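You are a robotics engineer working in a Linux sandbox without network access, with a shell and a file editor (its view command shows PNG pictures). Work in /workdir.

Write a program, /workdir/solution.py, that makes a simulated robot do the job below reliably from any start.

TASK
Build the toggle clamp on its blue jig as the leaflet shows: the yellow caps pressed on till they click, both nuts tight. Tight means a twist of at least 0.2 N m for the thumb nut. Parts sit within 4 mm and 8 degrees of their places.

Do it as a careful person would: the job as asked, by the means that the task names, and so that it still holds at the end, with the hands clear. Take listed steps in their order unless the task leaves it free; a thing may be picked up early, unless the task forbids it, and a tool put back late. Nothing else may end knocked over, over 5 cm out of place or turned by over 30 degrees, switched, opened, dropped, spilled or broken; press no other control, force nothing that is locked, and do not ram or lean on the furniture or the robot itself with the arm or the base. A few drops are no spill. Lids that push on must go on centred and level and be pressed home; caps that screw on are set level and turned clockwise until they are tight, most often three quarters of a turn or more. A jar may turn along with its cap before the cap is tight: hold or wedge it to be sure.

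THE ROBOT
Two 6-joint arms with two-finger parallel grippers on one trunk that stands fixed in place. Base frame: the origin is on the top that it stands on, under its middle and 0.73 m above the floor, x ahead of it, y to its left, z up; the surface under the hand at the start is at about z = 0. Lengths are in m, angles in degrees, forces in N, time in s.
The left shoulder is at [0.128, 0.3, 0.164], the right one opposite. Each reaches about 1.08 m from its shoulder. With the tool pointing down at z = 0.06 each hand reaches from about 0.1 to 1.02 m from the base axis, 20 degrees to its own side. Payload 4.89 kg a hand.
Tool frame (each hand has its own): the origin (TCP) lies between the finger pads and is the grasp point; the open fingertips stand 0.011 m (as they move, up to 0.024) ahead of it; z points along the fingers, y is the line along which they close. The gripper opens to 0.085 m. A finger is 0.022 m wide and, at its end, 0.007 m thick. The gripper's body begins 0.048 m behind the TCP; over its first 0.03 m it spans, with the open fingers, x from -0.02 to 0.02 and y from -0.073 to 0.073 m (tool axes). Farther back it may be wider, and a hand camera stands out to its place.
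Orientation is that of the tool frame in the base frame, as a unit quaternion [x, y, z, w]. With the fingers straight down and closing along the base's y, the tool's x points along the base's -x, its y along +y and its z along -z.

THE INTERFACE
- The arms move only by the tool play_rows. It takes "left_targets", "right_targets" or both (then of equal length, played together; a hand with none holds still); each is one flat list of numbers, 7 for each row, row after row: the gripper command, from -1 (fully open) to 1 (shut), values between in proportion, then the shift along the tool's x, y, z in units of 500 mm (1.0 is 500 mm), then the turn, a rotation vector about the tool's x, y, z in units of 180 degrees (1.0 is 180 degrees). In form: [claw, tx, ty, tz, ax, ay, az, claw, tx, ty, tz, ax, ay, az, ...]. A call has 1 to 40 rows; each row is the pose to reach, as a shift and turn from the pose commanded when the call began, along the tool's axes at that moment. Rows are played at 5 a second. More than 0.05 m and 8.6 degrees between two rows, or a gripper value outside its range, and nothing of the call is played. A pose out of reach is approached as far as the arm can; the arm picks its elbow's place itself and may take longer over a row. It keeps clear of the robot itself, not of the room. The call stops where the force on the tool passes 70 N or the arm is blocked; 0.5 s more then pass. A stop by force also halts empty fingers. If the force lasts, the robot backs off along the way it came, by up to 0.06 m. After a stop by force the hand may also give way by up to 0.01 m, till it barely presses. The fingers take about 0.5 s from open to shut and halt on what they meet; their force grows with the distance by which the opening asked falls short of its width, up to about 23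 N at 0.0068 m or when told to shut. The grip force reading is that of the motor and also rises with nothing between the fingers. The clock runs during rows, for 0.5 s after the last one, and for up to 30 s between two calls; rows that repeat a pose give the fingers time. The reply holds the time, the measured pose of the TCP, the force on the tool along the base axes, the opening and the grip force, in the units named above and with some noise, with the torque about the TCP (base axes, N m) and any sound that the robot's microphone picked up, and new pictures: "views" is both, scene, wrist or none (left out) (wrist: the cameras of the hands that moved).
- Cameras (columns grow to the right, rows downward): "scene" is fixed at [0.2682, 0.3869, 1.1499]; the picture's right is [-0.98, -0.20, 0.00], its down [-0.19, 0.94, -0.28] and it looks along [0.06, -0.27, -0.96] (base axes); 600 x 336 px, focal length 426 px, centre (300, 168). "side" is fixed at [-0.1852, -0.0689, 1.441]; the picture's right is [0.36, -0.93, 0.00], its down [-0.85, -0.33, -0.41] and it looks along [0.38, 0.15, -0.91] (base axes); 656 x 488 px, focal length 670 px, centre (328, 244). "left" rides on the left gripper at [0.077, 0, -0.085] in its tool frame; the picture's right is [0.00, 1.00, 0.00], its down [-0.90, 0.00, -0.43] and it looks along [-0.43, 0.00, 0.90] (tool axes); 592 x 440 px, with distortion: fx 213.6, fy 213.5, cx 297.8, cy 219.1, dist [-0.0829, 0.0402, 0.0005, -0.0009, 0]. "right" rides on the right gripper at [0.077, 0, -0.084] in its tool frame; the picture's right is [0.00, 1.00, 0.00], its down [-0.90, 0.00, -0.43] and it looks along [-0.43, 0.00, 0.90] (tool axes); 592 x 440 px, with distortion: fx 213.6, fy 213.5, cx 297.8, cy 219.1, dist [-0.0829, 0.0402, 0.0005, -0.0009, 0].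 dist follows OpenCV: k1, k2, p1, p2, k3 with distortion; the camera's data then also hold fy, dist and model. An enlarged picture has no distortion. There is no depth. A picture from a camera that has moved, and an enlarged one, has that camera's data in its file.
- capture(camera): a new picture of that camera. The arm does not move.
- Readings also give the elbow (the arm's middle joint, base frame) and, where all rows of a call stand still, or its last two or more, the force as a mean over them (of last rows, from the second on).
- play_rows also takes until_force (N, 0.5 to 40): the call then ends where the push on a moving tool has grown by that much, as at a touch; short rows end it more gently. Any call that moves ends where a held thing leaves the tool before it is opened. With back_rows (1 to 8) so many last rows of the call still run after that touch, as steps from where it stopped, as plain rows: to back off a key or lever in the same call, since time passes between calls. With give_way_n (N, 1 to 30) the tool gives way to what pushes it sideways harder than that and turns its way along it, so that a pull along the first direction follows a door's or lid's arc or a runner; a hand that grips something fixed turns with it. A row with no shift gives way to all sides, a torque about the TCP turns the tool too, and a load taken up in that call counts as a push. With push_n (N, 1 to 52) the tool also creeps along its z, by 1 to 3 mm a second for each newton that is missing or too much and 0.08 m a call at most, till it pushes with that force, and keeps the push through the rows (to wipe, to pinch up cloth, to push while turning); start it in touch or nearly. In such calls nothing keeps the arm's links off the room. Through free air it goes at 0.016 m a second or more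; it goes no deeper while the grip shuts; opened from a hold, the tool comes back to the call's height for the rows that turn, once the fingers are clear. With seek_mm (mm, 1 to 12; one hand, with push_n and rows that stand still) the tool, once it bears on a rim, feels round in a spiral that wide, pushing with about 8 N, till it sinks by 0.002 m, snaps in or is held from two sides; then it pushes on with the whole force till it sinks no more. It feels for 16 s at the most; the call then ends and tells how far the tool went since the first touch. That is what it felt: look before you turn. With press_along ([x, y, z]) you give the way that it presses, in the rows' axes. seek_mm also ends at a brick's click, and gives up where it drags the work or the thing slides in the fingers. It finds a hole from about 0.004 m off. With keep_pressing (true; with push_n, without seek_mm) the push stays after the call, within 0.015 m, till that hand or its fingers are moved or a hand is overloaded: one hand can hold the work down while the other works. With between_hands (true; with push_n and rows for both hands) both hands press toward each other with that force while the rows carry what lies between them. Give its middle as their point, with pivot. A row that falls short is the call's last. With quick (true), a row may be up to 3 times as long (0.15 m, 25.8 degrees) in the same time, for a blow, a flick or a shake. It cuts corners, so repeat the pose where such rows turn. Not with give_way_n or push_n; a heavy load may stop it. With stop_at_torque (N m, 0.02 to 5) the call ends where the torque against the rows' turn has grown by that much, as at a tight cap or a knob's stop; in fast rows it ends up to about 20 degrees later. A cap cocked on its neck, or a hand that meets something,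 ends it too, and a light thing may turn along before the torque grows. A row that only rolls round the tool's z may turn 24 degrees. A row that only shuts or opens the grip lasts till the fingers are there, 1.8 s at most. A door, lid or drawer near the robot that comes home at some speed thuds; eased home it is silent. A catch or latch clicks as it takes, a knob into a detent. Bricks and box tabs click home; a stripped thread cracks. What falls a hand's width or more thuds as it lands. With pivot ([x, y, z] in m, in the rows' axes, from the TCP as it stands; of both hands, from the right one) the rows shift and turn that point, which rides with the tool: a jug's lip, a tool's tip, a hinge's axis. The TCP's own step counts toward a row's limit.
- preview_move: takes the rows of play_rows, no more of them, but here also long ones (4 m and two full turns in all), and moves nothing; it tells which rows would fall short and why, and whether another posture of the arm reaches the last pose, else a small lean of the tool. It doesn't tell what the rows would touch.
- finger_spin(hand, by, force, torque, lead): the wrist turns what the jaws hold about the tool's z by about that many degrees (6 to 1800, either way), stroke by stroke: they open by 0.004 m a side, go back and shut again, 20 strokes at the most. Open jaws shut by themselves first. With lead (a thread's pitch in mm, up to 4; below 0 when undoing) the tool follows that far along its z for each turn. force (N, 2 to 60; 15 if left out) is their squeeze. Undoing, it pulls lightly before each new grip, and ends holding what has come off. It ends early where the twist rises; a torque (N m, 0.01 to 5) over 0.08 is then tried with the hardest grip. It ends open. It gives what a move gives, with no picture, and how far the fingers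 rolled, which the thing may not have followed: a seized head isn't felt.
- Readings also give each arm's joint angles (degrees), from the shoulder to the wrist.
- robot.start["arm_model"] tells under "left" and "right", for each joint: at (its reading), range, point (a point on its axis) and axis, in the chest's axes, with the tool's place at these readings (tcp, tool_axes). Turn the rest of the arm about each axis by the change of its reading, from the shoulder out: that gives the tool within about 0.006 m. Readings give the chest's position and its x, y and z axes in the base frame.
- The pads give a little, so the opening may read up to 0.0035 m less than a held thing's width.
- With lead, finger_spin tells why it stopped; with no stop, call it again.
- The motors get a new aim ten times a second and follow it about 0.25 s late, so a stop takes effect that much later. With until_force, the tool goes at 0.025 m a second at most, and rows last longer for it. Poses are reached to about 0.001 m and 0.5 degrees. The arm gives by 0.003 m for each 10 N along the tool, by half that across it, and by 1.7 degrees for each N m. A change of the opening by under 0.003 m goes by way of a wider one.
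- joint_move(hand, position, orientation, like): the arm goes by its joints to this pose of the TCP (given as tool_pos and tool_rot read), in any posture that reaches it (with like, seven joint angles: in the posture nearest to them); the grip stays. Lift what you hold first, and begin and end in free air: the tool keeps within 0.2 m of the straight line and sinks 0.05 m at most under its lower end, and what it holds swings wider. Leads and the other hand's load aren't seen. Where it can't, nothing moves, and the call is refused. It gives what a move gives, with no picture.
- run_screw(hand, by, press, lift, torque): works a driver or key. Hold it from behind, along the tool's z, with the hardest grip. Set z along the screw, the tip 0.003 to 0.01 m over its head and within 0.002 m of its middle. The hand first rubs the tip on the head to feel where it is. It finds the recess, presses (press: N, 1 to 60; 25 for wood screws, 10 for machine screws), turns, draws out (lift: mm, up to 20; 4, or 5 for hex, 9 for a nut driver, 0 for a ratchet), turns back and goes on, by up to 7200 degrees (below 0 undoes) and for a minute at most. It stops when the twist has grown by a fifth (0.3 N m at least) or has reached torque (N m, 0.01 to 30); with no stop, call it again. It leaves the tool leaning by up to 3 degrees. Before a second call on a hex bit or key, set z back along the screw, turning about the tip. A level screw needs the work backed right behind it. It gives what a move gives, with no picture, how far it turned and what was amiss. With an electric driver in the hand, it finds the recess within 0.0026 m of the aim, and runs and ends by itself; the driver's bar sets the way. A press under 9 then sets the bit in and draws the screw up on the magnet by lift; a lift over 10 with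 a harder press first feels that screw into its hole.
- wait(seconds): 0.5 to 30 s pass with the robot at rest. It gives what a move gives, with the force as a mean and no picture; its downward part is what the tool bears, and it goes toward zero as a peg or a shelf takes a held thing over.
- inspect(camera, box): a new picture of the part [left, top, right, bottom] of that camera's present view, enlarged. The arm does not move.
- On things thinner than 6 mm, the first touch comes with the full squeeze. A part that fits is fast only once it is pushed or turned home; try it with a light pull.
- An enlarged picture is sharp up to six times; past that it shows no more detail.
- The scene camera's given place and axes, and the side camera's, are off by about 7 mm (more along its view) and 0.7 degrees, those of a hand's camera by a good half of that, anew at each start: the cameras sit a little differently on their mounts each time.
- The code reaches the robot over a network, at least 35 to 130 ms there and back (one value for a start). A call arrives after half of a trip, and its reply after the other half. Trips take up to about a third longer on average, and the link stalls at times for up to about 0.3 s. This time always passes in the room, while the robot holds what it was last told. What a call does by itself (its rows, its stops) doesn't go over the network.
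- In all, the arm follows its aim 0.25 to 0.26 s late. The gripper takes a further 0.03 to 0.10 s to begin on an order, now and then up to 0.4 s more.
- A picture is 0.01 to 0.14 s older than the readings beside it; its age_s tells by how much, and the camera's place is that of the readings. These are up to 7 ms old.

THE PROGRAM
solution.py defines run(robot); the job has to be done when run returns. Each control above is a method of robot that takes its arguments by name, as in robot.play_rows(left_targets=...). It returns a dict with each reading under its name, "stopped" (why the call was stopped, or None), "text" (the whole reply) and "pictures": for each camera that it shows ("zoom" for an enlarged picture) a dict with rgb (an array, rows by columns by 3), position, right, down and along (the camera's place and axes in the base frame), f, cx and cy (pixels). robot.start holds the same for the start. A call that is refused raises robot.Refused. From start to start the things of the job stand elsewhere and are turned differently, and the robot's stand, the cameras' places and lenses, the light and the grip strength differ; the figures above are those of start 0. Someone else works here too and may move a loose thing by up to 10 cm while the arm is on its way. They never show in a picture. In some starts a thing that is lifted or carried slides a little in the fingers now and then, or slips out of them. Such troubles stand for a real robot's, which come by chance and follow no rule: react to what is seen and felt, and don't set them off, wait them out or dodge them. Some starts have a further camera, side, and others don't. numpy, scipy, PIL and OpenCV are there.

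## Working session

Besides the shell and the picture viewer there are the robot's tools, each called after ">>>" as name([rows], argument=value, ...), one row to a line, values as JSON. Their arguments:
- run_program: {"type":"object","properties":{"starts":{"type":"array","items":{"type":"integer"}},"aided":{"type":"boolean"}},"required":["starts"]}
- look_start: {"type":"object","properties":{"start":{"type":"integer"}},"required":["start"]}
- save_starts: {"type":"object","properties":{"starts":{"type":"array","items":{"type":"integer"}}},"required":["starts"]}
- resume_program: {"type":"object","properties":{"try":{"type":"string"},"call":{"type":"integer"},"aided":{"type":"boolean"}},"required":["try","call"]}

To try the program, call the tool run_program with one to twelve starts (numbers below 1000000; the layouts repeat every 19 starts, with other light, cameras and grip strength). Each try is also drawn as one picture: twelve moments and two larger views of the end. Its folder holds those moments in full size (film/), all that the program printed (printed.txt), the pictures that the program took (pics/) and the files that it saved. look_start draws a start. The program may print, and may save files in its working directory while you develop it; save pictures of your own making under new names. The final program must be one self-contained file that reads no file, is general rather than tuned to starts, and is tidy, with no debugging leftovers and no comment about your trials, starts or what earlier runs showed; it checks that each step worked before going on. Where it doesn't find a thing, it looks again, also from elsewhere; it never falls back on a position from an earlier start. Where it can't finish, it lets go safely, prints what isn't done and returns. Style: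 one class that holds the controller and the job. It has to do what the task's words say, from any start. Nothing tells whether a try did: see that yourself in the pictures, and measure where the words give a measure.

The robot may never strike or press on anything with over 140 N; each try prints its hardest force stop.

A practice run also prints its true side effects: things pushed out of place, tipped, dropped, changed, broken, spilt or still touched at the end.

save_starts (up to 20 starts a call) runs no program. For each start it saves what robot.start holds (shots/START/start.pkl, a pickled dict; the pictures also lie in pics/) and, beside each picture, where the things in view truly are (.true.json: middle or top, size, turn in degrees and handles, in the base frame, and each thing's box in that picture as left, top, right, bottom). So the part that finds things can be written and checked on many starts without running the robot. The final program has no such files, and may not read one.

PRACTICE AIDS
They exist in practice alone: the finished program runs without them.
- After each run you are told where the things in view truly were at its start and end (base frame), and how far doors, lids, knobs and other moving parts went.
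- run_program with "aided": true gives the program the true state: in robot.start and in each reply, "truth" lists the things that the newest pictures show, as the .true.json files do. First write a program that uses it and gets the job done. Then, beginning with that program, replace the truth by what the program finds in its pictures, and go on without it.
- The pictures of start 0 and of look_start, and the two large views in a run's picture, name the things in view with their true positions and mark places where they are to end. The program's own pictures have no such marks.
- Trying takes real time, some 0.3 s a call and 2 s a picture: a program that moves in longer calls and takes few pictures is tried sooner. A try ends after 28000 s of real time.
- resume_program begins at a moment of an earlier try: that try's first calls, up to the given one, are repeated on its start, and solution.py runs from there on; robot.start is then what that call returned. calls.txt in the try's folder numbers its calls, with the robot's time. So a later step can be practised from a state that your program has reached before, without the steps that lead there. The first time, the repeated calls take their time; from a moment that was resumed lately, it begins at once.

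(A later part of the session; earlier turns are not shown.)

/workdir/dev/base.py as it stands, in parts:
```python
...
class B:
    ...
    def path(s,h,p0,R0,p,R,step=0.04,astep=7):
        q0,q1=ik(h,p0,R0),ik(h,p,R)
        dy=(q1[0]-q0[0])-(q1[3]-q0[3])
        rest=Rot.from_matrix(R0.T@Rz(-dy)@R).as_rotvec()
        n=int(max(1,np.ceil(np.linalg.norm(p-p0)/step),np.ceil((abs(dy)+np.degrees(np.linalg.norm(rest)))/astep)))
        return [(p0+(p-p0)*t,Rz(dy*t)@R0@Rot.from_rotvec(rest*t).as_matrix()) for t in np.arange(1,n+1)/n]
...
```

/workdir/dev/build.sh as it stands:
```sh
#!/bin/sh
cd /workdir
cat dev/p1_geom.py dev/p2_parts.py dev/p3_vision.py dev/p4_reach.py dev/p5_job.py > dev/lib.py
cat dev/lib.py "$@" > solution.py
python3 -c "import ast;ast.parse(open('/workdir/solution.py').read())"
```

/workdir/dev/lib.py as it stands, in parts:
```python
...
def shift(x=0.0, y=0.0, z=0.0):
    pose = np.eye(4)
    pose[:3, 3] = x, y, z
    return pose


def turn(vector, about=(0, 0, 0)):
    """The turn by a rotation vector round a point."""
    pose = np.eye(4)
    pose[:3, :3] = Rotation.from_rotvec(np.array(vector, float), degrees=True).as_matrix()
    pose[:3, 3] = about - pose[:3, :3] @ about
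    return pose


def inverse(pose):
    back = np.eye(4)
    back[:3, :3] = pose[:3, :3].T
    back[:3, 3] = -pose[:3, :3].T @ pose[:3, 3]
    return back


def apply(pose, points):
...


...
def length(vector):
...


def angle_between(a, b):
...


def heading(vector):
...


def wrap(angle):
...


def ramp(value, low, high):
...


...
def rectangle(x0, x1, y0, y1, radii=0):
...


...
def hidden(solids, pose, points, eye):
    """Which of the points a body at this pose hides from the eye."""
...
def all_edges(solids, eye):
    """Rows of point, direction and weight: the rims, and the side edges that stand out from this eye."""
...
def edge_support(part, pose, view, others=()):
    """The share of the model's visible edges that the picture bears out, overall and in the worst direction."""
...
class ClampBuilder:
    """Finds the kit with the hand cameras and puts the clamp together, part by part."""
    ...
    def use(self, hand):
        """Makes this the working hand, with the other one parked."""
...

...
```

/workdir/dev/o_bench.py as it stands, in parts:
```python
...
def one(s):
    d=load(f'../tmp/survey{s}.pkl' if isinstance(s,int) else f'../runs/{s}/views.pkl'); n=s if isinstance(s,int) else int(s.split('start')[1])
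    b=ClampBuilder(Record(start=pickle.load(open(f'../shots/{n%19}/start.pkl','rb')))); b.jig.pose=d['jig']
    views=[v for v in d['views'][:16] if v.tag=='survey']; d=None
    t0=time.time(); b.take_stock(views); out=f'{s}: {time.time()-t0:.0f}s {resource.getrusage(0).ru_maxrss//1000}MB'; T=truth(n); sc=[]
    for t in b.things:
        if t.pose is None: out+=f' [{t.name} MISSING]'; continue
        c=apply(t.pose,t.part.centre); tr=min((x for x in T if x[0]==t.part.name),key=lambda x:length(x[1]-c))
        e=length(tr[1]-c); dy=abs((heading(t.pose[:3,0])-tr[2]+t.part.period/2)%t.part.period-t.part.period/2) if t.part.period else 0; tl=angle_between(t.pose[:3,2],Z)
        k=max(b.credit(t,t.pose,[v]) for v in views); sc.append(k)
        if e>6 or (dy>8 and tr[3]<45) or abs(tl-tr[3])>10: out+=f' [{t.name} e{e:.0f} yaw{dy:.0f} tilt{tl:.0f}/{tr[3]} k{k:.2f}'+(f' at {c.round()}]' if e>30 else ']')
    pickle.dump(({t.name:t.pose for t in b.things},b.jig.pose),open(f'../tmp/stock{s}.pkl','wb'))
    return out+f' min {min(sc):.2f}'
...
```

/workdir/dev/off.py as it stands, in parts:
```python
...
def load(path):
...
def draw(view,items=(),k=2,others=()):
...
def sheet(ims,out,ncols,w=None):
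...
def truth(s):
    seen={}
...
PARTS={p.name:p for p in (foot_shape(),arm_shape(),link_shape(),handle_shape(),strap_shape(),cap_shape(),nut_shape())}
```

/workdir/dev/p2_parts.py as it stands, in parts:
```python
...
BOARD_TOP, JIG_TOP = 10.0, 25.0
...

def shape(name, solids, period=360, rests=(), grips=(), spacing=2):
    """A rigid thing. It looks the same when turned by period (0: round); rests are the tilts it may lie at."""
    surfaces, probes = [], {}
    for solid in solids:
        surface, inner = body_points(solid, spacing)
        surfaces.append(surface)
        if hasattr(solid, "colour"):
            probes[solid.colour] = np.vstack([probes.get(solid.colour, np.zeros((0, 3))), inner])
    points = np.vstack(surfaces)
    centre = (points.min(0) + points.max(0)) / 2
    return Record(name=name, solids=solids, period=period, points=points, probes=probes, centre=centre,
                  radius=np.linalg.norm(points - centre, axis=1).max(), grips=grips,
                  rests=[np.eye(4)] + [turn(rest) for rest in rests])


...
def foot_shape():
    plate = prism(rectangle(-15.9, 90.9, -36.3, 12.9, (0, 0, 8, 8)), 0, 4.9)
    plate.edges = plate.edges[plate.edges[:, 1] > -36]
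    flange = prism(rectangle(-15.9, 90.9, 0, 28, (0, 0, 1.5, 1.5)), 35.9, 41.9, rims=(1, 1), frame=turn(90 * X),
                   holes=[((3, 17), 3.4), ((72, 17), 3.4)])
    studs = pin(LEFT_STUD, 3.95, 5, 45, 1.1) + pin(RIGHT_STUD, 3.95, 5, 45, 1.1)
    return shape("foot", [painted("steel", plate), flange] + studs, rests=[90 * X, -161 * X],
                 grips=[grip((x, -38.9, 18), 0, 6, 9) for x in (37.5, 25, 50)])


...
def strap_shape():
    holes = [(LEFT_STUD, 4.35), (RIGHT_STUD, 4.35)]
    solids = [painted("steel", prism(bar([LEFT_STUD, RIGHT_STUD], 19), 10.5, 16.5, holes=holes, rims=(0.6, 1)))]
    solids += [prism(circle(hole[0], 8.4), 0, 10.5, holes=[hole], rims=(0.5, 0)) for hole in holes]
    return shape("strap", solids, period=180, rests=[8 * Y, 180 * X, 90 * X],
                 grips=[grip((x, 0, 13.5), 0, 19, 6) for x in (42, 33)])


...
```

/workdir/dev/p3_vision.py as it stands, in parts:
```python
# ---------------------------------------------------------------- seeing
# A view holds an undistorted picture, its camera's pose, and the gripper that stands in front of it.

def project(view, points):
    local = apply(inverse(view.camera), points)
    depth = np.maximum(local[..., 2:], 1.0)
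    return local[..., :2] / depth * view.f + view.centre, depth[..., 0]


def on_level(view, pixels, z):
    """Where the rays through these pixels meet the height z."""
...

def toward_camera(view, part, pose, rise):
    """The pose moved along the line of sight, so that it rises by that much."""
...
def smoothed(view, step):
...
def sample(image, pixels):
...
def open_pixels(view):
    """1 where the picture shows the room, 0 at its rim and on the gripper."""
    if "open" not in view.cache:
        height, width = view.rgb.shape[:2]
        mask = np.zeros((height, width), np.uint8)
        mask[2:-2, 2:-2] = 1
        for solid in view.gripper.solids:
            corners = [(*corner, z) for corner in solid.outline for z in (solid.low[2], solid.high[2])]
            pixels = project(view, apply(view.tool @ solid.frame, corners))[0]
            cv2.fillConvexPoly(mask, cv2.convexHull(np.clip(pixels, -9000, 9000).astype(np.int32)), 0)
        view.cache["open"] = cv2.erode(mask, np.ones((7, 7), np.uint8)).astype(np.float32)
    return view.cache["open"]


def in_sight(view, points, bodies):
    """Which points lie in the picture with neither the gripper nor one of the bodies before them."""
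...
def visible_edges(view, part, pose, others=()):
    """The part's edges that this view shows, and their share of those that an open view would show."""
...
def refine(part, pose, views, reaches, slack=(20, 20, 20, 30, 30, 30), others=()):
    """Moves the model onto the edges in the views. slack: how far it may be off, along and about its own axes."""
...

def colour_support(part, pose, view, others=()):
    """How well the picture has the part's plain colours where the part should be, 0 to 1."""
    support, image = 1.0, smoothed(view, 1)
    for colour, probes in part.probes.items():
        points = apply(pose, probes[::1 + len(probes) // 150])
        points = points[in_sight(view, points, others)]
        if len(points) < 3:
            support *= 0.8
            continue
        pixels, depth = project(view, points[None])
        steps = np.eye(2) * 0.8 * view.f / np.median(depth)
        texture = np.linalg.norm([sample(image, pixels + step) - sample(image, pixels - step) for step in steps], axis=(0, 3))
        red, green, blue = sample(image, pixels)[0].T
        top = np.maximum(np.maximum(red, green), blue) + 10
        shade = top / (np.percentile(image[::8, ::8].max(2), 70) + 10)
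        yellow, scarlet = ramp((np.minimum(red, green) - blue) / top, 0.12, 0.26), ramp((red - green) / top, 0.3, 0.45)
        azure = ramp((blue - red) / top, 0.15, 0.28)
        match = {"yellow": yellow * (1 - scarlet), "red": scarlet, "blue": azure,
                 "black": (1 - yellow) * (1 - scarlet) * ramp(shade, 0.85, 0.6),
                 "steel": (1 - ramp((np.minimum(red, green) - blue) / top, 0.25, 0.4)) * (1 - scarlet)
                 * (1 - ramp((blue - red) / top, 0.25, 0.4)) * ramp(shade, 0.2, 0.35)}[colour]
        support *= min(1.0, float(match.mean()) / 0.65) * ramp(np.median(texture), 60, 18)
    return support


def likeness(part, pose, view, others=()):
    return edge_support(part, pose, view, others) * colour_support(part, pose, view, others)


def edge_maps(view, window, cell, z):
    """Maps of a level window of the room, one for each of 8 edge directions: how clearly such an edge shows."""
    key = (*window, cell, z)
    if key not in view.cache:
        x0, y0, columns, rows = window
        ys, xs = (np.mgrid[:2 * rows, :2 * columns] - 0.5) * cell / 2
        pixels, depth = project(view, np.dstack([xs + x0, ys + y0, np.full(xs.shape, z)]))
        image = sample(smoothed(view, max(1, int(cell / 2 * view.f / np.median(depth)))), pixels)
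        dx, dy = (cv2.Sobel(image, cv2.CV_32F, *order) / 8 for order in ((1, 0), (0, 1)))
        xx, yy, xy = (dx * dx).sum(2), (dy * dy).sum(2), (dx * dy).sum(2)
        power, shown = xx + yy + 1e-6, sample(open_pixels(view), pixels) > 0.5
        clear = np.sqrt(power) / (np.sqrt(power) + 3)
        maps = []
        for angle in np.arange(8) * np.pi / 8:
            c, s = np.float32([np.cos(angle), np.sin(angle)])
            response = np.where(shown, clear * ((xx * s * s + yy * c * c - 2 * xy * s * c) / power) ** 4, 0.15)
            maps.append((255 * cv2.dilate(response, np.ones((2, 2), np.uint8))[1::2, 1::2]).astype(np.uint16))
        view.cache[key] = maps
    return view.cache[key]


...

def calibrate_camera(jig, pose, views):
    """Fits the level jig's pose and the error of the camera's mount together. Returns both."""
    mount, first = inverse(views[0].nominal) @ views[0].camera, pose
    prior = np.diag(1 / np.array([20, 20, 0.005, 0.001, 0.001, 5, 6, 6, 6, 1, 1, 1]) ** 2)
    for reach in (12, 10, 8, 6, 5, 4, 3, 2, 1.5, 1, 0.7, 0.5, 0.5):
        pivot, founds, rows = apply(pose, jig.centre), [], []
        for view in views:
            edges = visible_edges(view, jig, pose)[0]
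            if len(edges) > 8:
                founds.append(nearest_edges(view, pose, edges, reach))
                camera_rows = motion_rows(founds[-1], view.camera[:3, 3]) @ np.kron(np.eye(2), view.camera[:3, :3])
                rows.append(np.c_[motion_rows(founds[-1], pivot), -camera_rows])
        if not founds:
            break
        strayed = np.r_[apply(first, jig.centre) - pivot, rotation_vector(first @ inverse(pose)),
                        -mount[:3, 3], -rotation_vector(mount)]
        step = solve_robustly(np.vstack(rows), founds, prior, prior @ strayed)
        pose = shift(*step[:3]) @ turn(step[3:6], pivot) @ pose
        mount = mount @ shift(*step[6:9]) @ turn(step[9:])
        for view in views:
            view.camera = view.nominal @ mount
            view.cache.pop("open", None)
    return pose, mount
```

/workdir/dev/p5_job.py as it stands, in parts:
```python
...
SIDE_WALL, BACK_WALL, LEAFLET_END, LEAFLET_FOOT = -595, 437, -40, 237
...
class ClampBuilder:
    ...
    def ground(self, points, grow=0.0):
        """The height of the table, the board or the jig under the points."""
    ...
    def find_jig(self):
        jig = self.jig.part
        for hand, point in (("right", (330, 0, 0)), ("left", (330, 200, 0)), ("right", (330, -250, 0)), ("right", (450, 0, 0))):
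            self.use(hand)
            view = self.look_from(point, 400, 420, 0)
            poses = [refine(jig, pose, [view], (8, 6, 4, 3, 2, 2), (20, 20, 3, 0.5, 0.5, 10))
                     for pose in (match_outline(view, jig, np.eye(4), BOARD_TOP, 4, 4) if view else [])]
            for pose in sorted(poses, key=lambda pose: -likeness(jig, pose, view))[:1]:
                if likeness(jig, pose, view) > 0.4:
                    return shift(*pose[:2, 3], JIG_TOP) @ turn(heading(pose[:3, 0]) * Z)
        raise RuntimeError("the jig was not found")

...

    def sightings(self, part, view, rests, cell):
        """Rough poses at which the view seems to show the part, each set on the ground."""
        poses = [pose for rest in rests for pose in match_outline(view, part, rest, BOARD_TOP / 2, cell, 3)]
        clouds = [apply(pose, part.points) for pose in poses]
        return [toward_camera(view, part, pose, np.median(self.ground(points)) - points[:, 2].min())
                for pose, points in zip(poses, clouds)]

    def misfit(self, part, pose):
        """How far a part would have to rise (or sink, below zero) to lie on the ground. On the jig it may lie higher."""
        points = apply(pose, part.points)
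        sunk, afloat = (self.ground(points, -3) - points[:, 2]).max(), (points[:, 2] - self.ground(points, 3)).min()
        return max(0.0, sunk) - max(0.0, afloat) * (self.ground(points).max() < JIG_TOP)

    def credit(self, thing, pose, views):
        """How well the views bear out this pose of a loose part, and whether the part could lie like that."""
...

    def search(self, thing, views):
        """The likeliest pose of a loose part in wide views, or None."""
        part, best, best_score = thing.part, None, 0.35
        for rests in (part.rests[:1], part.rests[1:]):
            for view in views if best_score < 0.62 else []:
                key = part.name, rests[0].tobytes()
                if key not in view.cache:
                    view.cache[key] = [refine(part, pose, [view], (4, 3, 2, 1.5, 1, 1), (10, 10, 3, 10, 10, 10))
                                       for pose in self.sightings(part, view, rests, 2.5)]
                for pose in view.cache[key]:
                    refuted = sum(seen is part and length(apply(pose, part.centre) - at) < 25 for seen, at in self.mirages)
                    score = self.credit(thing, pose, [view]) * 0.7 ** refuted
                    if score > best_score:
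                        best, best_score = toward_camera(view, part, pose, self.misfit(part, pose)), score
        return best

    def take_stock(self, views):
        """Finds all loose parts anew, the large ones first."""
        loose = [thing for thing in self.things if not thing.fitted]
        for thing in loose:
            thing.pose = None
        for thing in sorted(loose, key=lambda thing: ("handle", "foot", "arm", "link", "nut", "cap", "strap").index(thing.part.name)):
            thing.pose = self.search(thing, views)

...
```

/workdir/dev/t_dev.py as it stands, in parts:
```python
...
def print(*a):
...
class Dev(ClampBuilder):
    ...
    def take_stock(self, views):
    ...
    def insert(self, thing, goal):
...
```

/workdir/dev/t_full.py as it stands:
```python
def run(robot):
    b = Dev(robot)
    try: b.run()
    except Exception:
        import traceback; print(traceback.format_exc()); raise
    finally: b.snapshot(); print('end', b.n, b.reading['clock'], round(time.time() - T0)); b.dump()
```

```bash
cd /workdir; dev/build.sh dev/t_dev.py dev/t_full.py; cd dev; cat > /tmp/prof.py <<'E'
import sys; sys.path.insert(0,'/workdir/dev')
from off import *
import cProfile,pstats
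s=6
d=load(f'/workdir/tmp/survey{s}.pkl'); b=ClampBuilder(Record(start=pickle.load(open(f'/workdir/shots/{s}/start.pkl','rb')))); b.jig.pose=d['jig']
views=[v for v in d['views'] if v.tag=='survey']
cProfile.run('b.take_stock(views)','/tmp/p.out')
pstats.Stats('/tmp/p.out').sort_stats('cumtime').print_stats(22)
sheet([draw(v,[(t.part,t.pose) for t in b.things if t.pose is not None],k=1) for v in views],'/workdir/tmp/a.png',3,w=1776)
E
OMP_NUM_THREADS=1 python3 /tmp/prof.py | cut -c1-150 | tail -28
```

```text
   Ordered by: cumulative time
   List reduced from 276 to 22 due to restriction <22>

   ncalls  tottime  percall  cumtime  percall filename:lineno(function)
        1    0.000    0.000   31.231   31.231 {built-in method builtins.exec}
        1    0.000    0.000   31.231   31.231 <string>:1(<module>)
        1    0.000    0.000   31.231   31.231 /workdir/dev/lib.py:1058(take_stock)
        9    0.005    0.001   31.231    3.470 /workdir/dev/lib.py:1042(search)
       48    0.007    0.000   24.152    0.503 /workdir/dev/lib.py:1021(sightings)
       60    9.525    0.159   24.012    0.400 /workdir/dev/lib.py:533(match_outline)
     1926    2.015    0.001    6.139    0.003 /workdir/dev/lib.py:512(edge_maps)
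      152    0.113    0.001    4.732    0.031 /workdir/dev/lib.py:450(refine)
      920    0.240    0.000    4.410    0.005 /workdir/dev/lib.py:483(colour_support)
     2079    2.014    0.001    4.022    0.002 /workdir/dev/lib.py:158(hidden)
     1566    0.108    0.000    3.491    0.002 /workdir/dev/lib.py:390(in_sight)
    80594    2.510    0.000    2.510    0.000 {method 'reduce' of 'numpy.ufunc' objects}
      453    0.043    0.000    2.428    0.005 /workdir/dev/lib.py:400(visible_edges)
      180    0.005    0.000    2.317    0.013 /workdir/dev/lib.py:1034(credit)
   302400    2.000    0.000    2.000    0.000 /workdir/dev/lib.py:58(heading)
     1061    0.566    0.001    1.916    0.002 /workdir/dev/lib.py:409(nearest_edges)
      149    0.003    0.000    1.842    0.012 /workdir/dev/lib.py:508(likeness)
     4913    0.743    0.000    1.732    0.000 /workdir/dev/lib.py:346(project)
    47496    1.557    0.000    1.585    0.000 /workdir/dev/lib.py:38(apply)
      149    0.012    0.000    1.220    0.008 /workdir/dev/lib.py:470(edge_support)
     5443    0.013    0.000    1.146    0.000 {method 'sum' of 'numpy.ndarray' objects}
```

View /workdir/tmp/a.png

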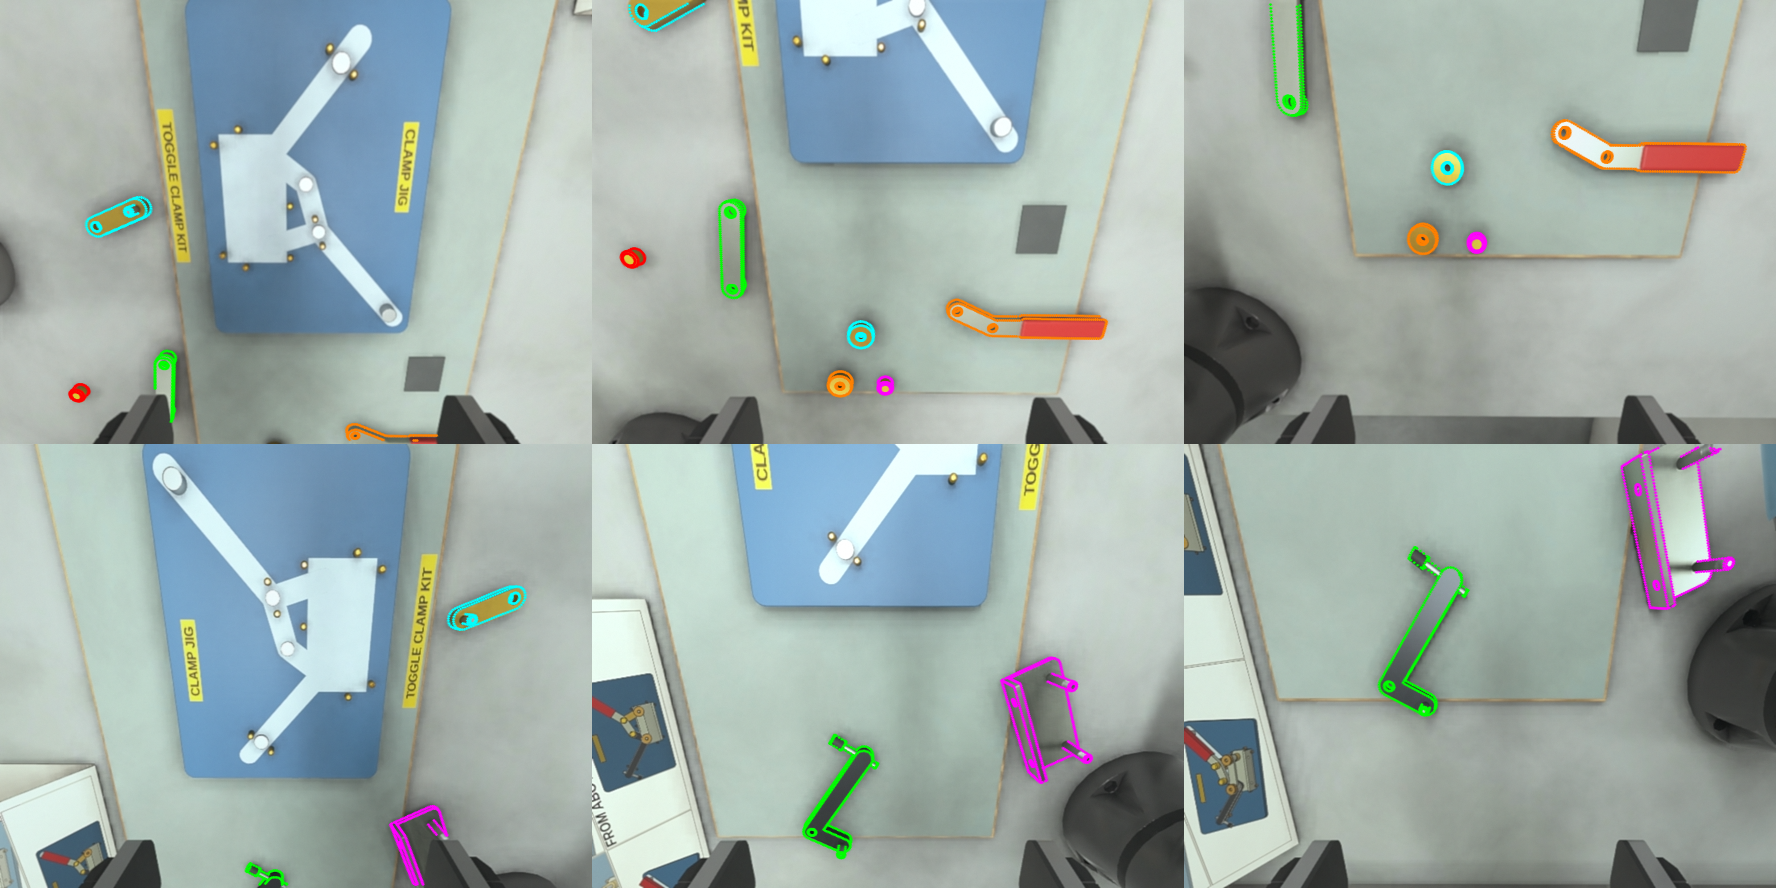

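```bash
cd /workdir; cp -r dev /tmp/dev_ctx3; python3 - <<'E'
import re
def sub(path, old, new):
    s=open(path).read(); assert s.count(old)==1,(path,old[:60],s.count(old)); open(path,'w').write(s.replace(old,new))
p='dev/p3_vision.py'; s=open(p).read()
a=s.index('def colour_support'); b=s.index('def likeness')
s=s[:a]+'''def colour_map(view, colour):
    """How well each pixel has one of the kit's colours, 0 to 1."""
    if colour not in view.cache:
        red, green, blue = smoothed(view, 1).transpose(2, 0, 1)
        top = np.maximum(np.maximum(red, green), blue) + 10
        shade, warmth, chill = top / np.percentile(top[::8, ::8], 70), (np.minimum(red, green) - blue) / top, (blue - red) / top
        yellow, scarlet = ramp(warmth, 0.12, 0.26), ramp((red - green) / top, 0.3, 0.45)
        match = {"yellow": yellow * (1 - scarlet), "red": scarlet, "blue": ramp(chill, 0.15, 0.28),
                 "black": (1 - yellow) * (1 - scarlet) * ramp(shade, 0.85, 0.6),
                 "steel": ramp(warmth, 0.4, 0.25) * (1 - scarlet) * ramp(chill, 0.4, 0.25) * ramp(shade, 0.2, 0.35)}
        view.cache.update({name: (255 * value).astype(np.uint8) for name, value in match.items()})
    return view.cache[colour]


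def colour_support(part, pose, view, others=()):
    """How well the picture has the part's plain colours where the part should be, 0 to 1."""
    support, image = 1.0, smoothed(view, 1)
    for colour, probes in part.probes.items():
        points = apply(pose, probes[::1 + len(probes) // 150])
        points = points[in_sight(view, points, others)]
        if len(points) < 3:
            support *= 0.8
            continue
        pixels, depth = project(view, points[None])
        steps = np.eye(2) * 0.8 * view.f / np.median(depth)
        texture = np.linalg.norm([sample(image, pixels + step) - sample(image, pixels - step) for step in steps], axis=(0, 3))
        support *= min(1.0, sample(colour_map(view, colour), pixels).mean() / 165) * ramp(np.median(texture), 60, 18)
    return support


'''+s[b:]
s=s.replace("How well each pixel has one of the kit's colours, 0 to 1.","How well each pixel has one of the kit's colours, 0 to 255.")
a=s.index('def edge_maps'); b=s.index('def calibrate_camera')
s=s[:a]+'''def cue_maps(view, window, cell, z):
    """Maps of a level window of the room: how clearly an edge in each of 8 directions, and each colour, shows."""
    key = (*window, cell, z)
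    if key not in view.cache:
        x0, y0, columns, rows = window
        ys, xs = (np.mgrid[:2 * rows, :2 * columns] - 0.5) * cell / 2
        pixels, depth = project(view, np.dstack([xs + x0, ys + y0, np.full(xs.shape, z)]))
        image = sample(smoothed(view, max(1, int(cell / 2 * view.f / np.median(depth)))), pixels)
        dx, dy = (cv2.Sobel(image, cv2.CV_32F, *order) / 8 for order in ((1, 0), (0, 1)))
        xx, yy, xy = (np.einsum("ijk,ijk->ij", a, b) for a, b in ((dx, dx), (dy, dy), (dx, dy)))
        power, shown = xx + yy + 1e-6, sample(open_pixels(view), pixels) > 0
        clear = 255 * np.sqrt(power) / (np.sqrt(power) + 3)
        maps = {colour: sample(colour_map(view, colour), pixels) for colour in ("yellow", "red", "blue", "black", "steel")}
        for way in range(8):
            c, s = np.float32([np.cos(way * np.pi / 8), np.sin(way * np.pi / 8)])
            maps[way] = (clear * ((xx * s * s + yy * c * c - 2 * xy * s * c) / power) ** 4).astype(np.uint8)
        view.cache[key] = {cue: cv2.dilate(np.where(shown, value, UNSEEN), np.ones((2, 2), np.uint8))[1::2, 1::2].copy()
                           for cue, value in maps.items()}
    return view.cache[key]


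def match_outline(view, part, rests, level, cell, count):
    """The best few poses of a part that lies at one of these tilts on this level, found by sliding its cues about."""
    height, width = view.rgb.shape[:2]
    corners = on_level(view, [(0, 0), (width, 0), (0, height), (width, height)], level)[:, :2]
    low = corners.min(0) // cell * cell
    columns, rows = ((corners.max(0) - low) // cell).astype(int)
    margin = int(part.radius / cell) + 2
    probes = [(colour, point) for colour, points in part.probes.items()
              for point in points[np.linspace(0, len(points) - 1, 12 if colour == "steel" else 30).astype(int)]]
    best, choice, tried, padded = np.zeros((rows, columns), np.uint16), np.zeros((rows, columns), int), [], {}
    for rest in rests:
        lying = rest @ shift(*-part.centre)
        lying = shift(z=level - apply(lying, part.points)[:, 2].min()) @ lying
        eye = part.centre + 1000 * lying[2, :3]
        edges = all_edges(part.solids, eye)
        edges = edges[~hidden(part.solids, np.eye(4), edges[:, :3], eye) & (np.abs(edges[:, 3:6] @ lying[2, :3]) < 0.8)]
        share = np.cumsum(edges[:, 6] ** 2)
        edges = edges[np.searchsorted(share, (np.arange(90) + 0.5) * share[-1] / 90)]
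        period = part.period if abs(rest[2, 2]) > 0.999 else 360
        for yaw in np.arange(0, max(period, 1), min(15, np.degrees(1.8 * cell / part.radius))):
            pose = turn(yaw * Z) @ lying
            points, ways = apply(pose, [*edges[:, :3], *(point for _, point in probes)]), edges[:, 3:6] @ pose[:3, :3].T
            cues = (np.round(np.arctan2(ways[:, 1], ways[:, 0]) * 8 / np.pi) % 8).tolist() + [colour for colour, _ in probes]
            total = np.zeros((rows, columns), np.uint16)
            for (column, row, z), cue in zip((np.round(points / (cell, cell, 4)).astype(int) + (margin, margin, 0)).tolist(), cues):
                if (z, cue) not in padded:
                    cue_map = cue_maps(view, (*low, columns, rows), cell, 4 * z)[cue]
                    padded[z, cue] = np.pad(cue_map, margin, constant_values=UNSEEN).astype(np.uint16)
                total += padded[z, cue][row:row + rows, column:column + columns]
            choice[total > best] = len(tried)
            np.maximum(best, total, out=best)
            tried.append(pose)
    peaks = np.argwhere(best == cv2.dilate(best, np.ones((7, 7), np.uint8)))
    poses = (shift(*(low + cell * np.array([column, row]))) @ tried[choice[row, column]]
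             for row, column in peaks[np.argsort(-1.0 * best[tuple(peaks.T)])][:8 * count])
    return list(itertools.islice((pose for pose in poses if colour_support(part, pose, view) > 0.4), count))


'''+s[b:]
s=s.replace('''stands in front of it.

''','''stands in front of it.

UNSEEN = 38


''',1)
s=s.replace('''view.cache["open"] = cv2.erode(mask, np.ones((7, 7), np.uint8)).astype(np.float32)''','''view.cache["open"] = cv2.erode(mask, np.ones((7, 7), np.uint8))''')
open(p,'w').write(s)

p='dev/p2_parts.py'
sub(p,'''def shape(name, solids, period=360, rests=(), grips=(), spacing=2):
    """A rigid thing. It looks the same when turned by period (0: round); rests are the tilts it may lie at."""''',
'''def shape(name, solids, period=360, leans=(), falls=(), grips=(), spacing=2):
    """A rigid thing that looks the same when turned by period (0: round). It may lie leaning, or fallen over."""''')
sub(p,'''rests=[np.eye(4)] + [turn(rest) for rest in rests])''','''rests=[[turn(tilt) for tilt in (0 * Z, *leans)]] + [[turn(tilt)] for tilt in falls])''')
s=open(p).read()
s=s.replace('rests=[90 * X, -161 * X],','leans=[11 * X, -11 * X, 7 * Y, -7 * Y], falls=[90 * X, -161 * X],')
s=s.replace('rests=[8 * Y, 180 * X, 90 * X]','leans=[8 * Y], falls=[180 * X, 90 * X]')
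s=re.sub(r'rests=\[(?!\[)','falls=[',s)
open(p,'w').write(s)

p='dev/p5_job.py'
sub(p,'match_outline(view, jig, np.eye(4), BOARD_TOP, 4, 4)','match_outline(view, jig, jig.rests[0], BOARD_TOP, 4, 4)')
sub(p,'for rest in rests for pose in match_outline(view, part, rest, BOARD_TOP / 2, cell, 3)]','for tilts in rests for pose in match_outline(view, part, tilts, BOARD_TOP / 2, cell, 4 if len(rests) == 1 else 2)]')
s=open(p).read()
a=s.index('    def search'); b=s.index('    def take_stock')
s=s[:a]+'''    def candidates(self, part, view, views, fallen):
        """Poses of a part, upright or fallen over, that a view suggests; each is fitted to all the views that show it."""
        if (part.name, fallen) not in view.cache:
            view.cache[part.name, fallen] = found = []
            for pose in self.sightings(part, view, part.rests[1:] if fallen else part.rests[:1], 2.5):
                pose = refine(part, pose, [view], (5, 4, 3, 2, 1.5, 1), (10, 10, 3, 10, 10, 10))
                if likeness(part, pose, view) > 0.2:
                    showing = [other for other in views if other is view or visible_edges(other, part, pose)[1] > 0.8]
                    found.append((refine(part, pose, showing, (6, 5, 4, 3, 2, 1.5, 1, 1, 1), (15, 15, 8, 15, 15, 15)), showing))
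        return view.cache[part.name, fallen]

    def search(self, thing, views):
        """The likeliest pose of a loose part in wide views, or None."""
        part, best, best_score = thing.part, None, 0.25
        for fallen in (False, True):
            for view in views if best_score < 0.62 else []:
                for pose, showing in self.candidates(part, view, views, fallen):
                    refuted = sum(seen is part and length(apply(pose, part.centre) - at) < 25 for seen, at in self.mirages)
                    score = self.credit(thing, pose, showing) * 0.6 ** refuted * (1 if len(showing) > 1 else 0.8)
                    if score > best_score:
                        best, best_score = toward_camera(view, part, pose, self.misfit(part, pose)), score
        return best

'''+s[b:]
open(p,'w').write(s)
sub('dev/o_bench.py',"k=max(b.credit(t,t.pose,[v]) for v in views); sc.append(k)","k=b.credit(t,t.pose,[v for v in views if visible_edges(v,t.part,t.pose)[1]>0.8] or views); sc.append(k)")
E
dev/build.sh dev/t_dev.py dev/t_full.py; cd dev; time OMP_NUM_THREADS=1 python3 o_bench.py
```

```text
0: 66s 196MB [right nut e2 yaw0 tilt12/0 k0.57] min 0.46
1: 56s 206MB [right cap e2 yaw0 tilt14/0 k0.41] min 0.41
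2: 66s 203MB [foot e388 yaw125 tilt17/0 k0.36 at [599. 301.  29.]] [link e2 yaw180 tilt1/0 k0.54] min 0.36
3: 66s 210MB min 0.45
4: 70s 212MB [foot e300 yaw141 tilt16/0 k0.34 at [599. 301.  30.]] min 0.34
5: 57s 211MB min 0.56
6: 80s 219MB [foot e430 yaw90 tilt17/8 k0.36 at [599. 400.  30.]] [right cap e3 yaw0 tilt15/0 k0.36] min 0.36
7: 74s 251MB min 0.50
8: 74s 206MB [strap e4 yaw1 tilt22/10 k0.55] min 0.45
9: 73s 210MB [foot e285 yaw58 tilt158/0 k0.30 at [262.  26.  56.]] min 0.30
10: 67s 249MB min 0.60
11: 92s 246MB [foot e427 yaw169 tilt13/7 k0.33 at [606. 248.  29.]] [link e18 yaw108 tilt24/90 k0.42] [right nut e4 yaw0 tilt95/49 k0.38] min 0.33
12: 89s 205MB min 0.41
13: 69s 260MB min 0.42
14: 74s 251MB min 0.55
Still running in the background as job /tmp/bash_jobs.1000/0d075cb047f8 (pid 21814).
```

```bash
cd /workdir/dev; cat > o_cand.py <<'E'
from off import *
name=sys.argv[1]; ims=[]
for s in map(int,sys.argv[2:]):
    d=load(f'/workdir/tmp/survey{s}.pkl'); b=ClampBuilder(Record(start=pickle.load(open(f'/workdir/shots/{s}/start.pkl','rb')))); b.jig.pose=d['jig']
    views=[v for v in d['views'] if v.tag=='survey']; t=b.named[name]; part=t.part
    tr=[x for x in truth(s) if x[0]==part.name][0]; print(s,'truth',tr[1:])
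    for i,v in enumerate(views):
        px=project(v,tr[1])[0]
        if not in_sight(v,tr[1][None],[])[0]: continue
        sg=b.sightings(part,v,part.rests[:1],2.5); c=b.candidates(part,v,views,False)
        near=[p for p in sg if length(apply(p,part.centre)-tr[1])<40]
        cn=[(p,sh) for p,sh in c if length(apply(p,part.centre)-tr[1])<40]
        print('  view',i,px.round(),'sight',[(round(length(apply(p,part.centre)-tr[1])),round(wrap(heading(p[:3,0])-tr[2]))) for p in sg],
          [(round(length(apply(p,part.centre)-tr[1]),1),round(angle_between(p[:3,2],Z)),round(b.credit(t,p,sh),2),[(round(edge_support(part,p,w),2),round(float(colour_support(part,p,w)),2)) for w in sh],round(b.misfit(part,p),1)) for p,sh in cn])
        im=draw(v,[(part,p) for p in near[:1]]+[(part,p) for p,_ in cn[:1]],k=2); im=np.pad(im,((150,150),(150,150),(0,0))); x,y=(px*2).astype(int); ims.append(im[y:y+300,x:x+300].copy())
        cv2.putText(ims[-1],f'{s}/{i}',(5,18),0,0.6,(255,0,0),2)
sheet(ims,'/workdir/tmp/a.png',5)
E
sleep 100; cat /tmp/bash_jobs.1000/0d075cb047f8/stdout | tail -4; OMP_NUM_THREADS=1 python3 o_cand.py foot 2 4 6 9 11
```

```text
14: 74s 251MB min 0.55
15: 83s 246MB [right cap e2 yaw0 tilt17/88 k0.48] min 0.48
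16: 93s 248MB min 0.51
17: 81s 250MB min 0.50
2 truth (array([213., 332.,  32.]), 79.0, 0)
  view 4 [413. 393.] sight [(402, 127), (387, 127), (386, -169), (332, 10)] []
  view 5 [438. 243.] sight [(295, 14), (305, 14), (11, 2), (313, 10)] [(0.7, 0, np.float64(0.62), [(0.61, 1.0), (0.65, 1.0)], np.float64(0.8))]
4 truth (array([306., 233.,  32.]), 63.0, 0)
  view 4 [326. 312.] sight [(9, 1), (263, -153), (301, 143), (202, 30)] [(4.3, 10, np.float64(0.1), [(0.45, 1.0), (0.35, 1.0)], np.float64(8.8))]
  view 5 [333. 122.] sight [(1, 1), (209, 26), (212, 30), (267, 30)] [(2.2, 1, np.float64(0.64), [(0.57, 1.0), (0.72, 1.0)], np.float64(-0.2))]
6 truth (array([179., 306.,  28.]), 114.0, 8)
  view 4 [461. 279.] sight [(6, 3), (430, 92), (330, -25), (443, -86)] [(0.9, 8, np.float64(0.66), [(0.55, 1.0), (0.79, 1.0)], np.float64(0.8))]
  view 5 [501.  77.] sight [(2, -1), (11, -1), (387, -21), (337, -21)] [(0.9, 8, np.float64(0.66), [(0.56, 1.0), (0.79, 1.0)], np.float64(0.8)), (9.5, 20, np.float64(0.02), [(0.2, 1.0), (0.37, 1.0)], np.float64(16.5))]
9 truth (array([250., 310.,  32.]), 31.0, 0)
  view 4 [380. 333.] sight [(351, 175), (7, 1), (262, 62), (260, 62)] [(7.1, 12, np.float64(0.31), [(0.36, 1.0), (0.38, 1.0)], np.float64(2.1))]
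  view 5 [398. 156.] sight [(1, 1), (296, 62), (258, 62), (61, 150)] [(0.7, 1, np.float64(0.6), [(0.7, 1.0), (0.56, 1.0)], np.float64(1.0))]
11 truth (array([184., 316.,  29.]), 7.0, 7)
  view 4 [442. 369.] sight [(430, -166), (427, -97), (407, -97), (412, 13)] []
  view 5 [470. 225.] sight [(341, 82), (334, 86), (457, -161), (327, 82)] []
```

View /workdir/tmp/a.png

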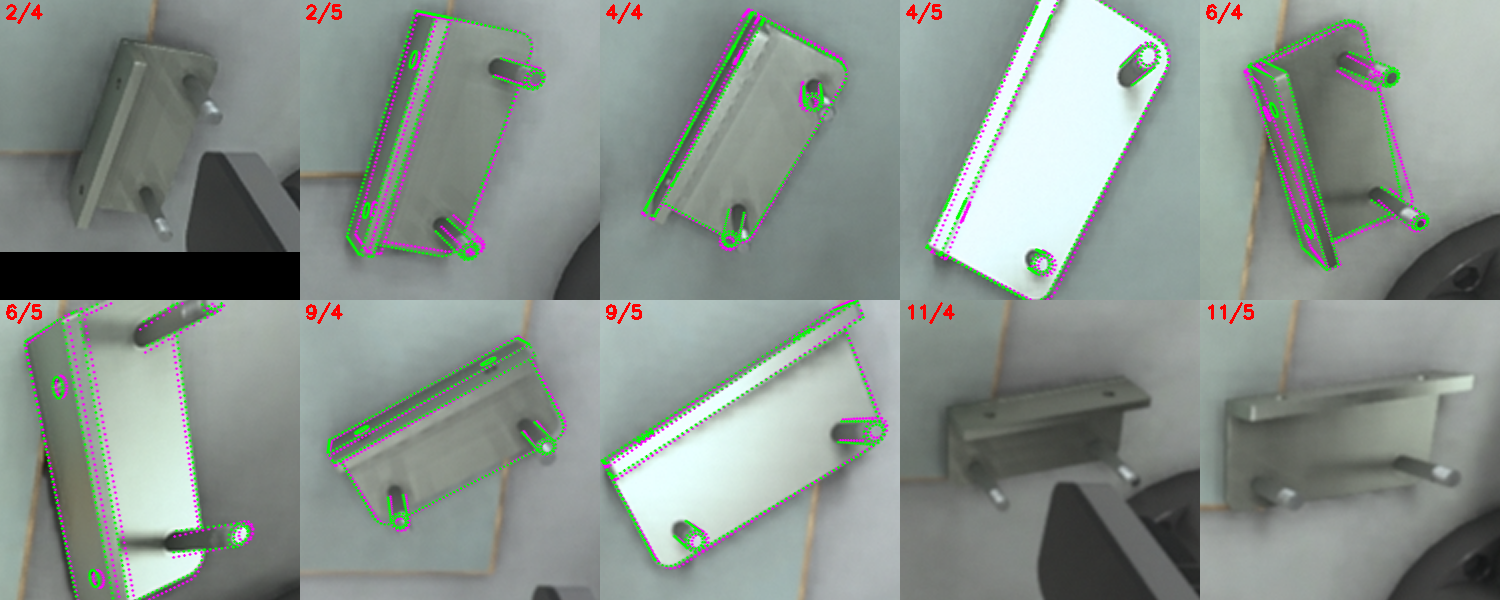

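```bash
cd /workdir/dev; tail -3 /tmp/bash_jobs.1000/0d075cb047f8/stdout; python3 -c "
import pickle
for s in range(19):
    d=pickle.load(open(f'../tmp/survey{s}.pkl','rb')); print(s,''.join(v['tag'][0]+v['hand'][0].upper()+' ' for v in d['views']))
"
```

```text
16: 93s 248MB min 0.51
17: 81s 250MB min 0.50
18: 75s 257MB min 0.47
0 fR cR cR cR cR cR sR sR sR cL cL cL cL cL sL sL sL 
1 fR cR cR cR cR cR sR sR sR cL cL cL cL cL sL sL sL 
2 fR cR cR cR cR cR sR sR sR cL cL cL cL cL sL sL sL 
3 fR cR cR cR cR cR sR sR sR cL cL cL cL cL sL sL sL 
4 fR cR cR cR cR cR sR sR sR cL cL cL cL cL sL sL sL 
5 fR cR cR cR cR cR sR sR sR cL cL cL cL cL sL sL sL 
6 fR cR cR cR cR cR sR sR sR cL cL cL cL cL sL sL sL 
7 fR sR sR sR cR cR cR cR sL sL sL cL cL cL cL 
8 fR cR cR cR cR cR sR sR sR cL cL cL cL cL sL sL sL 
9 fR cR cR cR cR cR sR sR sR cL cL cL cL cL sL sL sL 
10 fR sR sR sR cR cR cR cR sL sL sL cL cL cL cL 
11 fR sR sR sR cR cR cR cR sL sL sL cL cL cL cL 
12 fR cR cR cR cR cR sR sR sR cL cL cL cL cL sL sL sL 
13 fR sR sR sR cR cR cR cR sL sL sL cL cL cL cL 
14 fR sR sR sR cR cR cR cR sL sL sL cL cL cL cL 
15 fR sR sR sR cR cR cR cR sL sL sL cL cL cL cL 
16 fR sR sR sR cR cR cR cR sL sL sL cL cL cL cL eL lL sL sL sL sR sR sR eR eR eR eR eR eR eR eR 
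17 fR sR sR sR cR cR cR cR sL sL sL cL cL cL cL 
18 fR sR sR sR cR cR cR cR sL sL sL cL cL cL cL 
```

```bash
cd /workdir; cat > /tmp/ed.py <<'E'
def sub(path, old, new):
    path='/workdir/dev/'+path
    s=open(path).read(); assert s.count(old)==1,(path,old[:60],s.count(old)); open(path,'w').write(s.replace(old,new))
def between(path, start, end, new):
    path='/workdir/dev/'+path
    s=open(path).read(); a=s.index(start); b=s.index(end,a+1) if end else len(s); open(path,'w').write(s[:a]+new+s[b:])
E
cp /tmp/ed.py dev/ed.py; cd dev; python3 - <<'E'
from ed import *
sub('o_bench.py',"views=[v for v in d['views'][:16] if v.tag=='survey']","views=[v for v in d['views'] if v.tag=='survey'][:6]")
sub('p3_vision.py','def match_outline(view, part, rests, level, cell, count):\n    """The best few poses of a part that lies at one of these tilts on this level, found by sliding its cues about."""',
 'def match_outline(view, part, rests, level, cell):\n    """Poses of a part that lies at one of these tilts on this level, the best first, found by sliding its cues about."""')
between('p3_vision.py','    poses = (shift(*(low + cell','\n\ndef calibrate_camera','''    for row, column in peaks[np.argsort(-1.0 * best[tuple(peaks.T)])][:80]:
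        yield shift(*(low + cell * np.array([column, row]))) @ tried[choice[row, column]]
''')
between('p5_job.py','            poses = [refine(jig, pose, [view], (8','            for pose in sorted','''            poses = [refine(jig, pose, [view], (8, 6, 4, 3, 2, 2), (20, 20, 3, 0.5, 0.5, 10))
                     for pose in itertools.islice(match_outline(view, jig, jig.rests[0], BOARD_TOP, 4) if view else [], 4)]
''')
between('p5_job.py','    def sightings','    def misfit','''    def sightings(self, part, view, rests, cell):
        """Rough poses at which the view seems to show the part, each set on the ground. The leaflet's pictures don't count."""
        def possible(pose):
            x, y, _ = apply(inverse(self.jig.pose) @ pose, part.centre)
            return (x > LEAFLET_END + 20 or y < LEAFLET_FOOT) and colour_support(part, pose, view) > 0.4
        poses = [pose for tilts in rests for pose in itertools.islice(
            filter(possible, match_outline(view, part, tilts, BOARD_TOP / 2, cell)), 3 if len(rests) == 1 else 2)]
        clouds = [apply(pose, part.points) for pose in poses]
        return [toward_camera(view, part, pose, np.median(self.ground(points)) - points[:, 2].min())
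                for pose, points in zip(poses, clouds)]

''')
between('p5_job.py','    def search','    def take_stock','''    def search(self, thing, views):
        """The likeliest pose of a loose part in wide views, or None."""
        part, best, best_score = thing.part, None, 0.25
        for fallen, view in itertools.product((False, True), views):
            if best_score > (0.45 if fallen else 0.6):
                break
            for pose, showing in self.candidates(part, view, views, fallen):
                refuted = sum(seen is part and length(apply(pose, part.centre) - at) < 25 for seen, at in self.mirages)
                score = self.credit(thing, pose, showing) * 0.6 ** refuted * (1 if len(showing) > 1 else 0.8)
                if score > best_score:
                    best, best_score = toward_camera(view, part, pose, self.misfit(part, pose)), score
        return best

''')
E
./build.sh dev/t_dev.py dev/t_full.py; time OMP_NUM_THREADS=1 python3 o_bench.py
```

```text
0: 49s 225MB [left nut e2 yaw0 tilt12/0 k0.57] min 0.46
1: 24s 169MB [right cap e2 yaw0 tilt14/0 k0.41] min 0.41
2: 45s 221MB [link e2 yaw180 tilt1/0 k0.54] min 0.48
3: 52s 210MB min 0.45
4: 42s 214MB min 0.50
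5: 37s 192MB min 0.59
6: 49s 227MB [right cap e3 yaw0 tilt15/0 k0.36] min 0.36
7: 34s 234MB min 0.50
8: 49s 224MB [strap e4 yaw1 tilt22/10 k0.55] min 0.49
9: 35s 222MB min 0.54
10: 29s 229MB min 0.57
11: 68s 239MB [foot e381 yaw97 tilt96/7 k0.26 at [227. -62.  45.]] [link e18 yaw108 tilt24/90 k0.42] [right nut e4 yaw0 tilt95/49 k0.38] min 0.26
12: 77s 223MB [arm MISSING] [link MISSING] min 0.41
13: 36s 243MB min 0.42
14: 40s 244MB min 0.55
15: 43s 240MB [right cap e2 yaw0 tilt17/88 k0.48] min 0.48
16: 49s 239MB min 0.51
17: 34s 213MB min 0.50
18: 36s 238MB min 0.47
real	7m19.642s
user	11m55.407s
sys	0m16.288s
```

```bash
cd /workdir/dev; cat > /tmp/q.py <<'E'
import sys; sys.path.insert(0,'/workdir/dev')
from off import *
import matplotlib; matplotlib.use('Agg')
E
python3 - <<'E'
from off import *
im=np.full((560,1100,3),255,np.uint8)
f=lambda x,y:(int(550+x),int(380-y))
cv2.rectangle(im,f(-350,220),f(410,-100),(0,150,0),1); cv2.rectangle(im,f(-104,134),f(164,-60),(0,0,255),1); cv2.line(im,f(-500,237),f(-40,237),(0,0,0),1)
for s in range(19):
    J=pickle.load(open(f'../tmp/survey{s}.pkl','rb'))['jig']
    for n,c,y,t in truth(s):
        if n in PARTS:
            p=apply(inverse(J),c); cv2.putText(im,f'{n[0]}{s}',f(p[0]-8,p[1]-4),0,0.4,(200,0,0) if t>3 else (0,0,0),1)
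    if s in (11,12): print(s,J[:3,3],[(n,c,t) for n,c,y,t in truth(s) if n in ('arm','link','foot')])
cv2.imwrite('../tmp/b.png',im[...,::-1])
E
OMP_NUM_THREADS=1 python3 o_cand.py foot 11;  OMP_NUM_THREADS=1 python3 o_cand.py arm 12
```

```text
11 [312.76  -0.06  25.  ] [('foot', array([184., 316.,  29.]), 7), ('arm', array([428., 338.,  25.]), 0), ('link', array([183., 124.,   9.]), 90)]
12 [313.07 -49.72  25.  ] [('foot', array([286., 189.,  32.]), 0), ('arm', array([417., 209.,  25.]), 0), ('link', array([180., 177.,  15.]), 0)]
11 truth (array([184., 316.,  29.]), 7.0, 7)
  view 4 [442. 369.] sight [(360, 86), (354, 86), (366, 86)] []
  view 5 [470. 225.] sight [(341, 82), (334, 86), (327, 82)] []
12 truth (array([417., 209.,  25.]), -87.0, 0)
  view 4 [401.  99.] sight [(1, 2), (147, 68), (154, 79)] [(4.4, 8, np.float64(0.12), [(0.42, 1.0), (0.66, 0.98)], np.float64(9.4))]
  view 5 [200. 153.] sight [(1, 2), (231, 42), (358, 171)] [(4.4, 8, np.float64(0.12), [(0.41, 1.0), (0.67, 0.98)], np.float64(9.3))]
```

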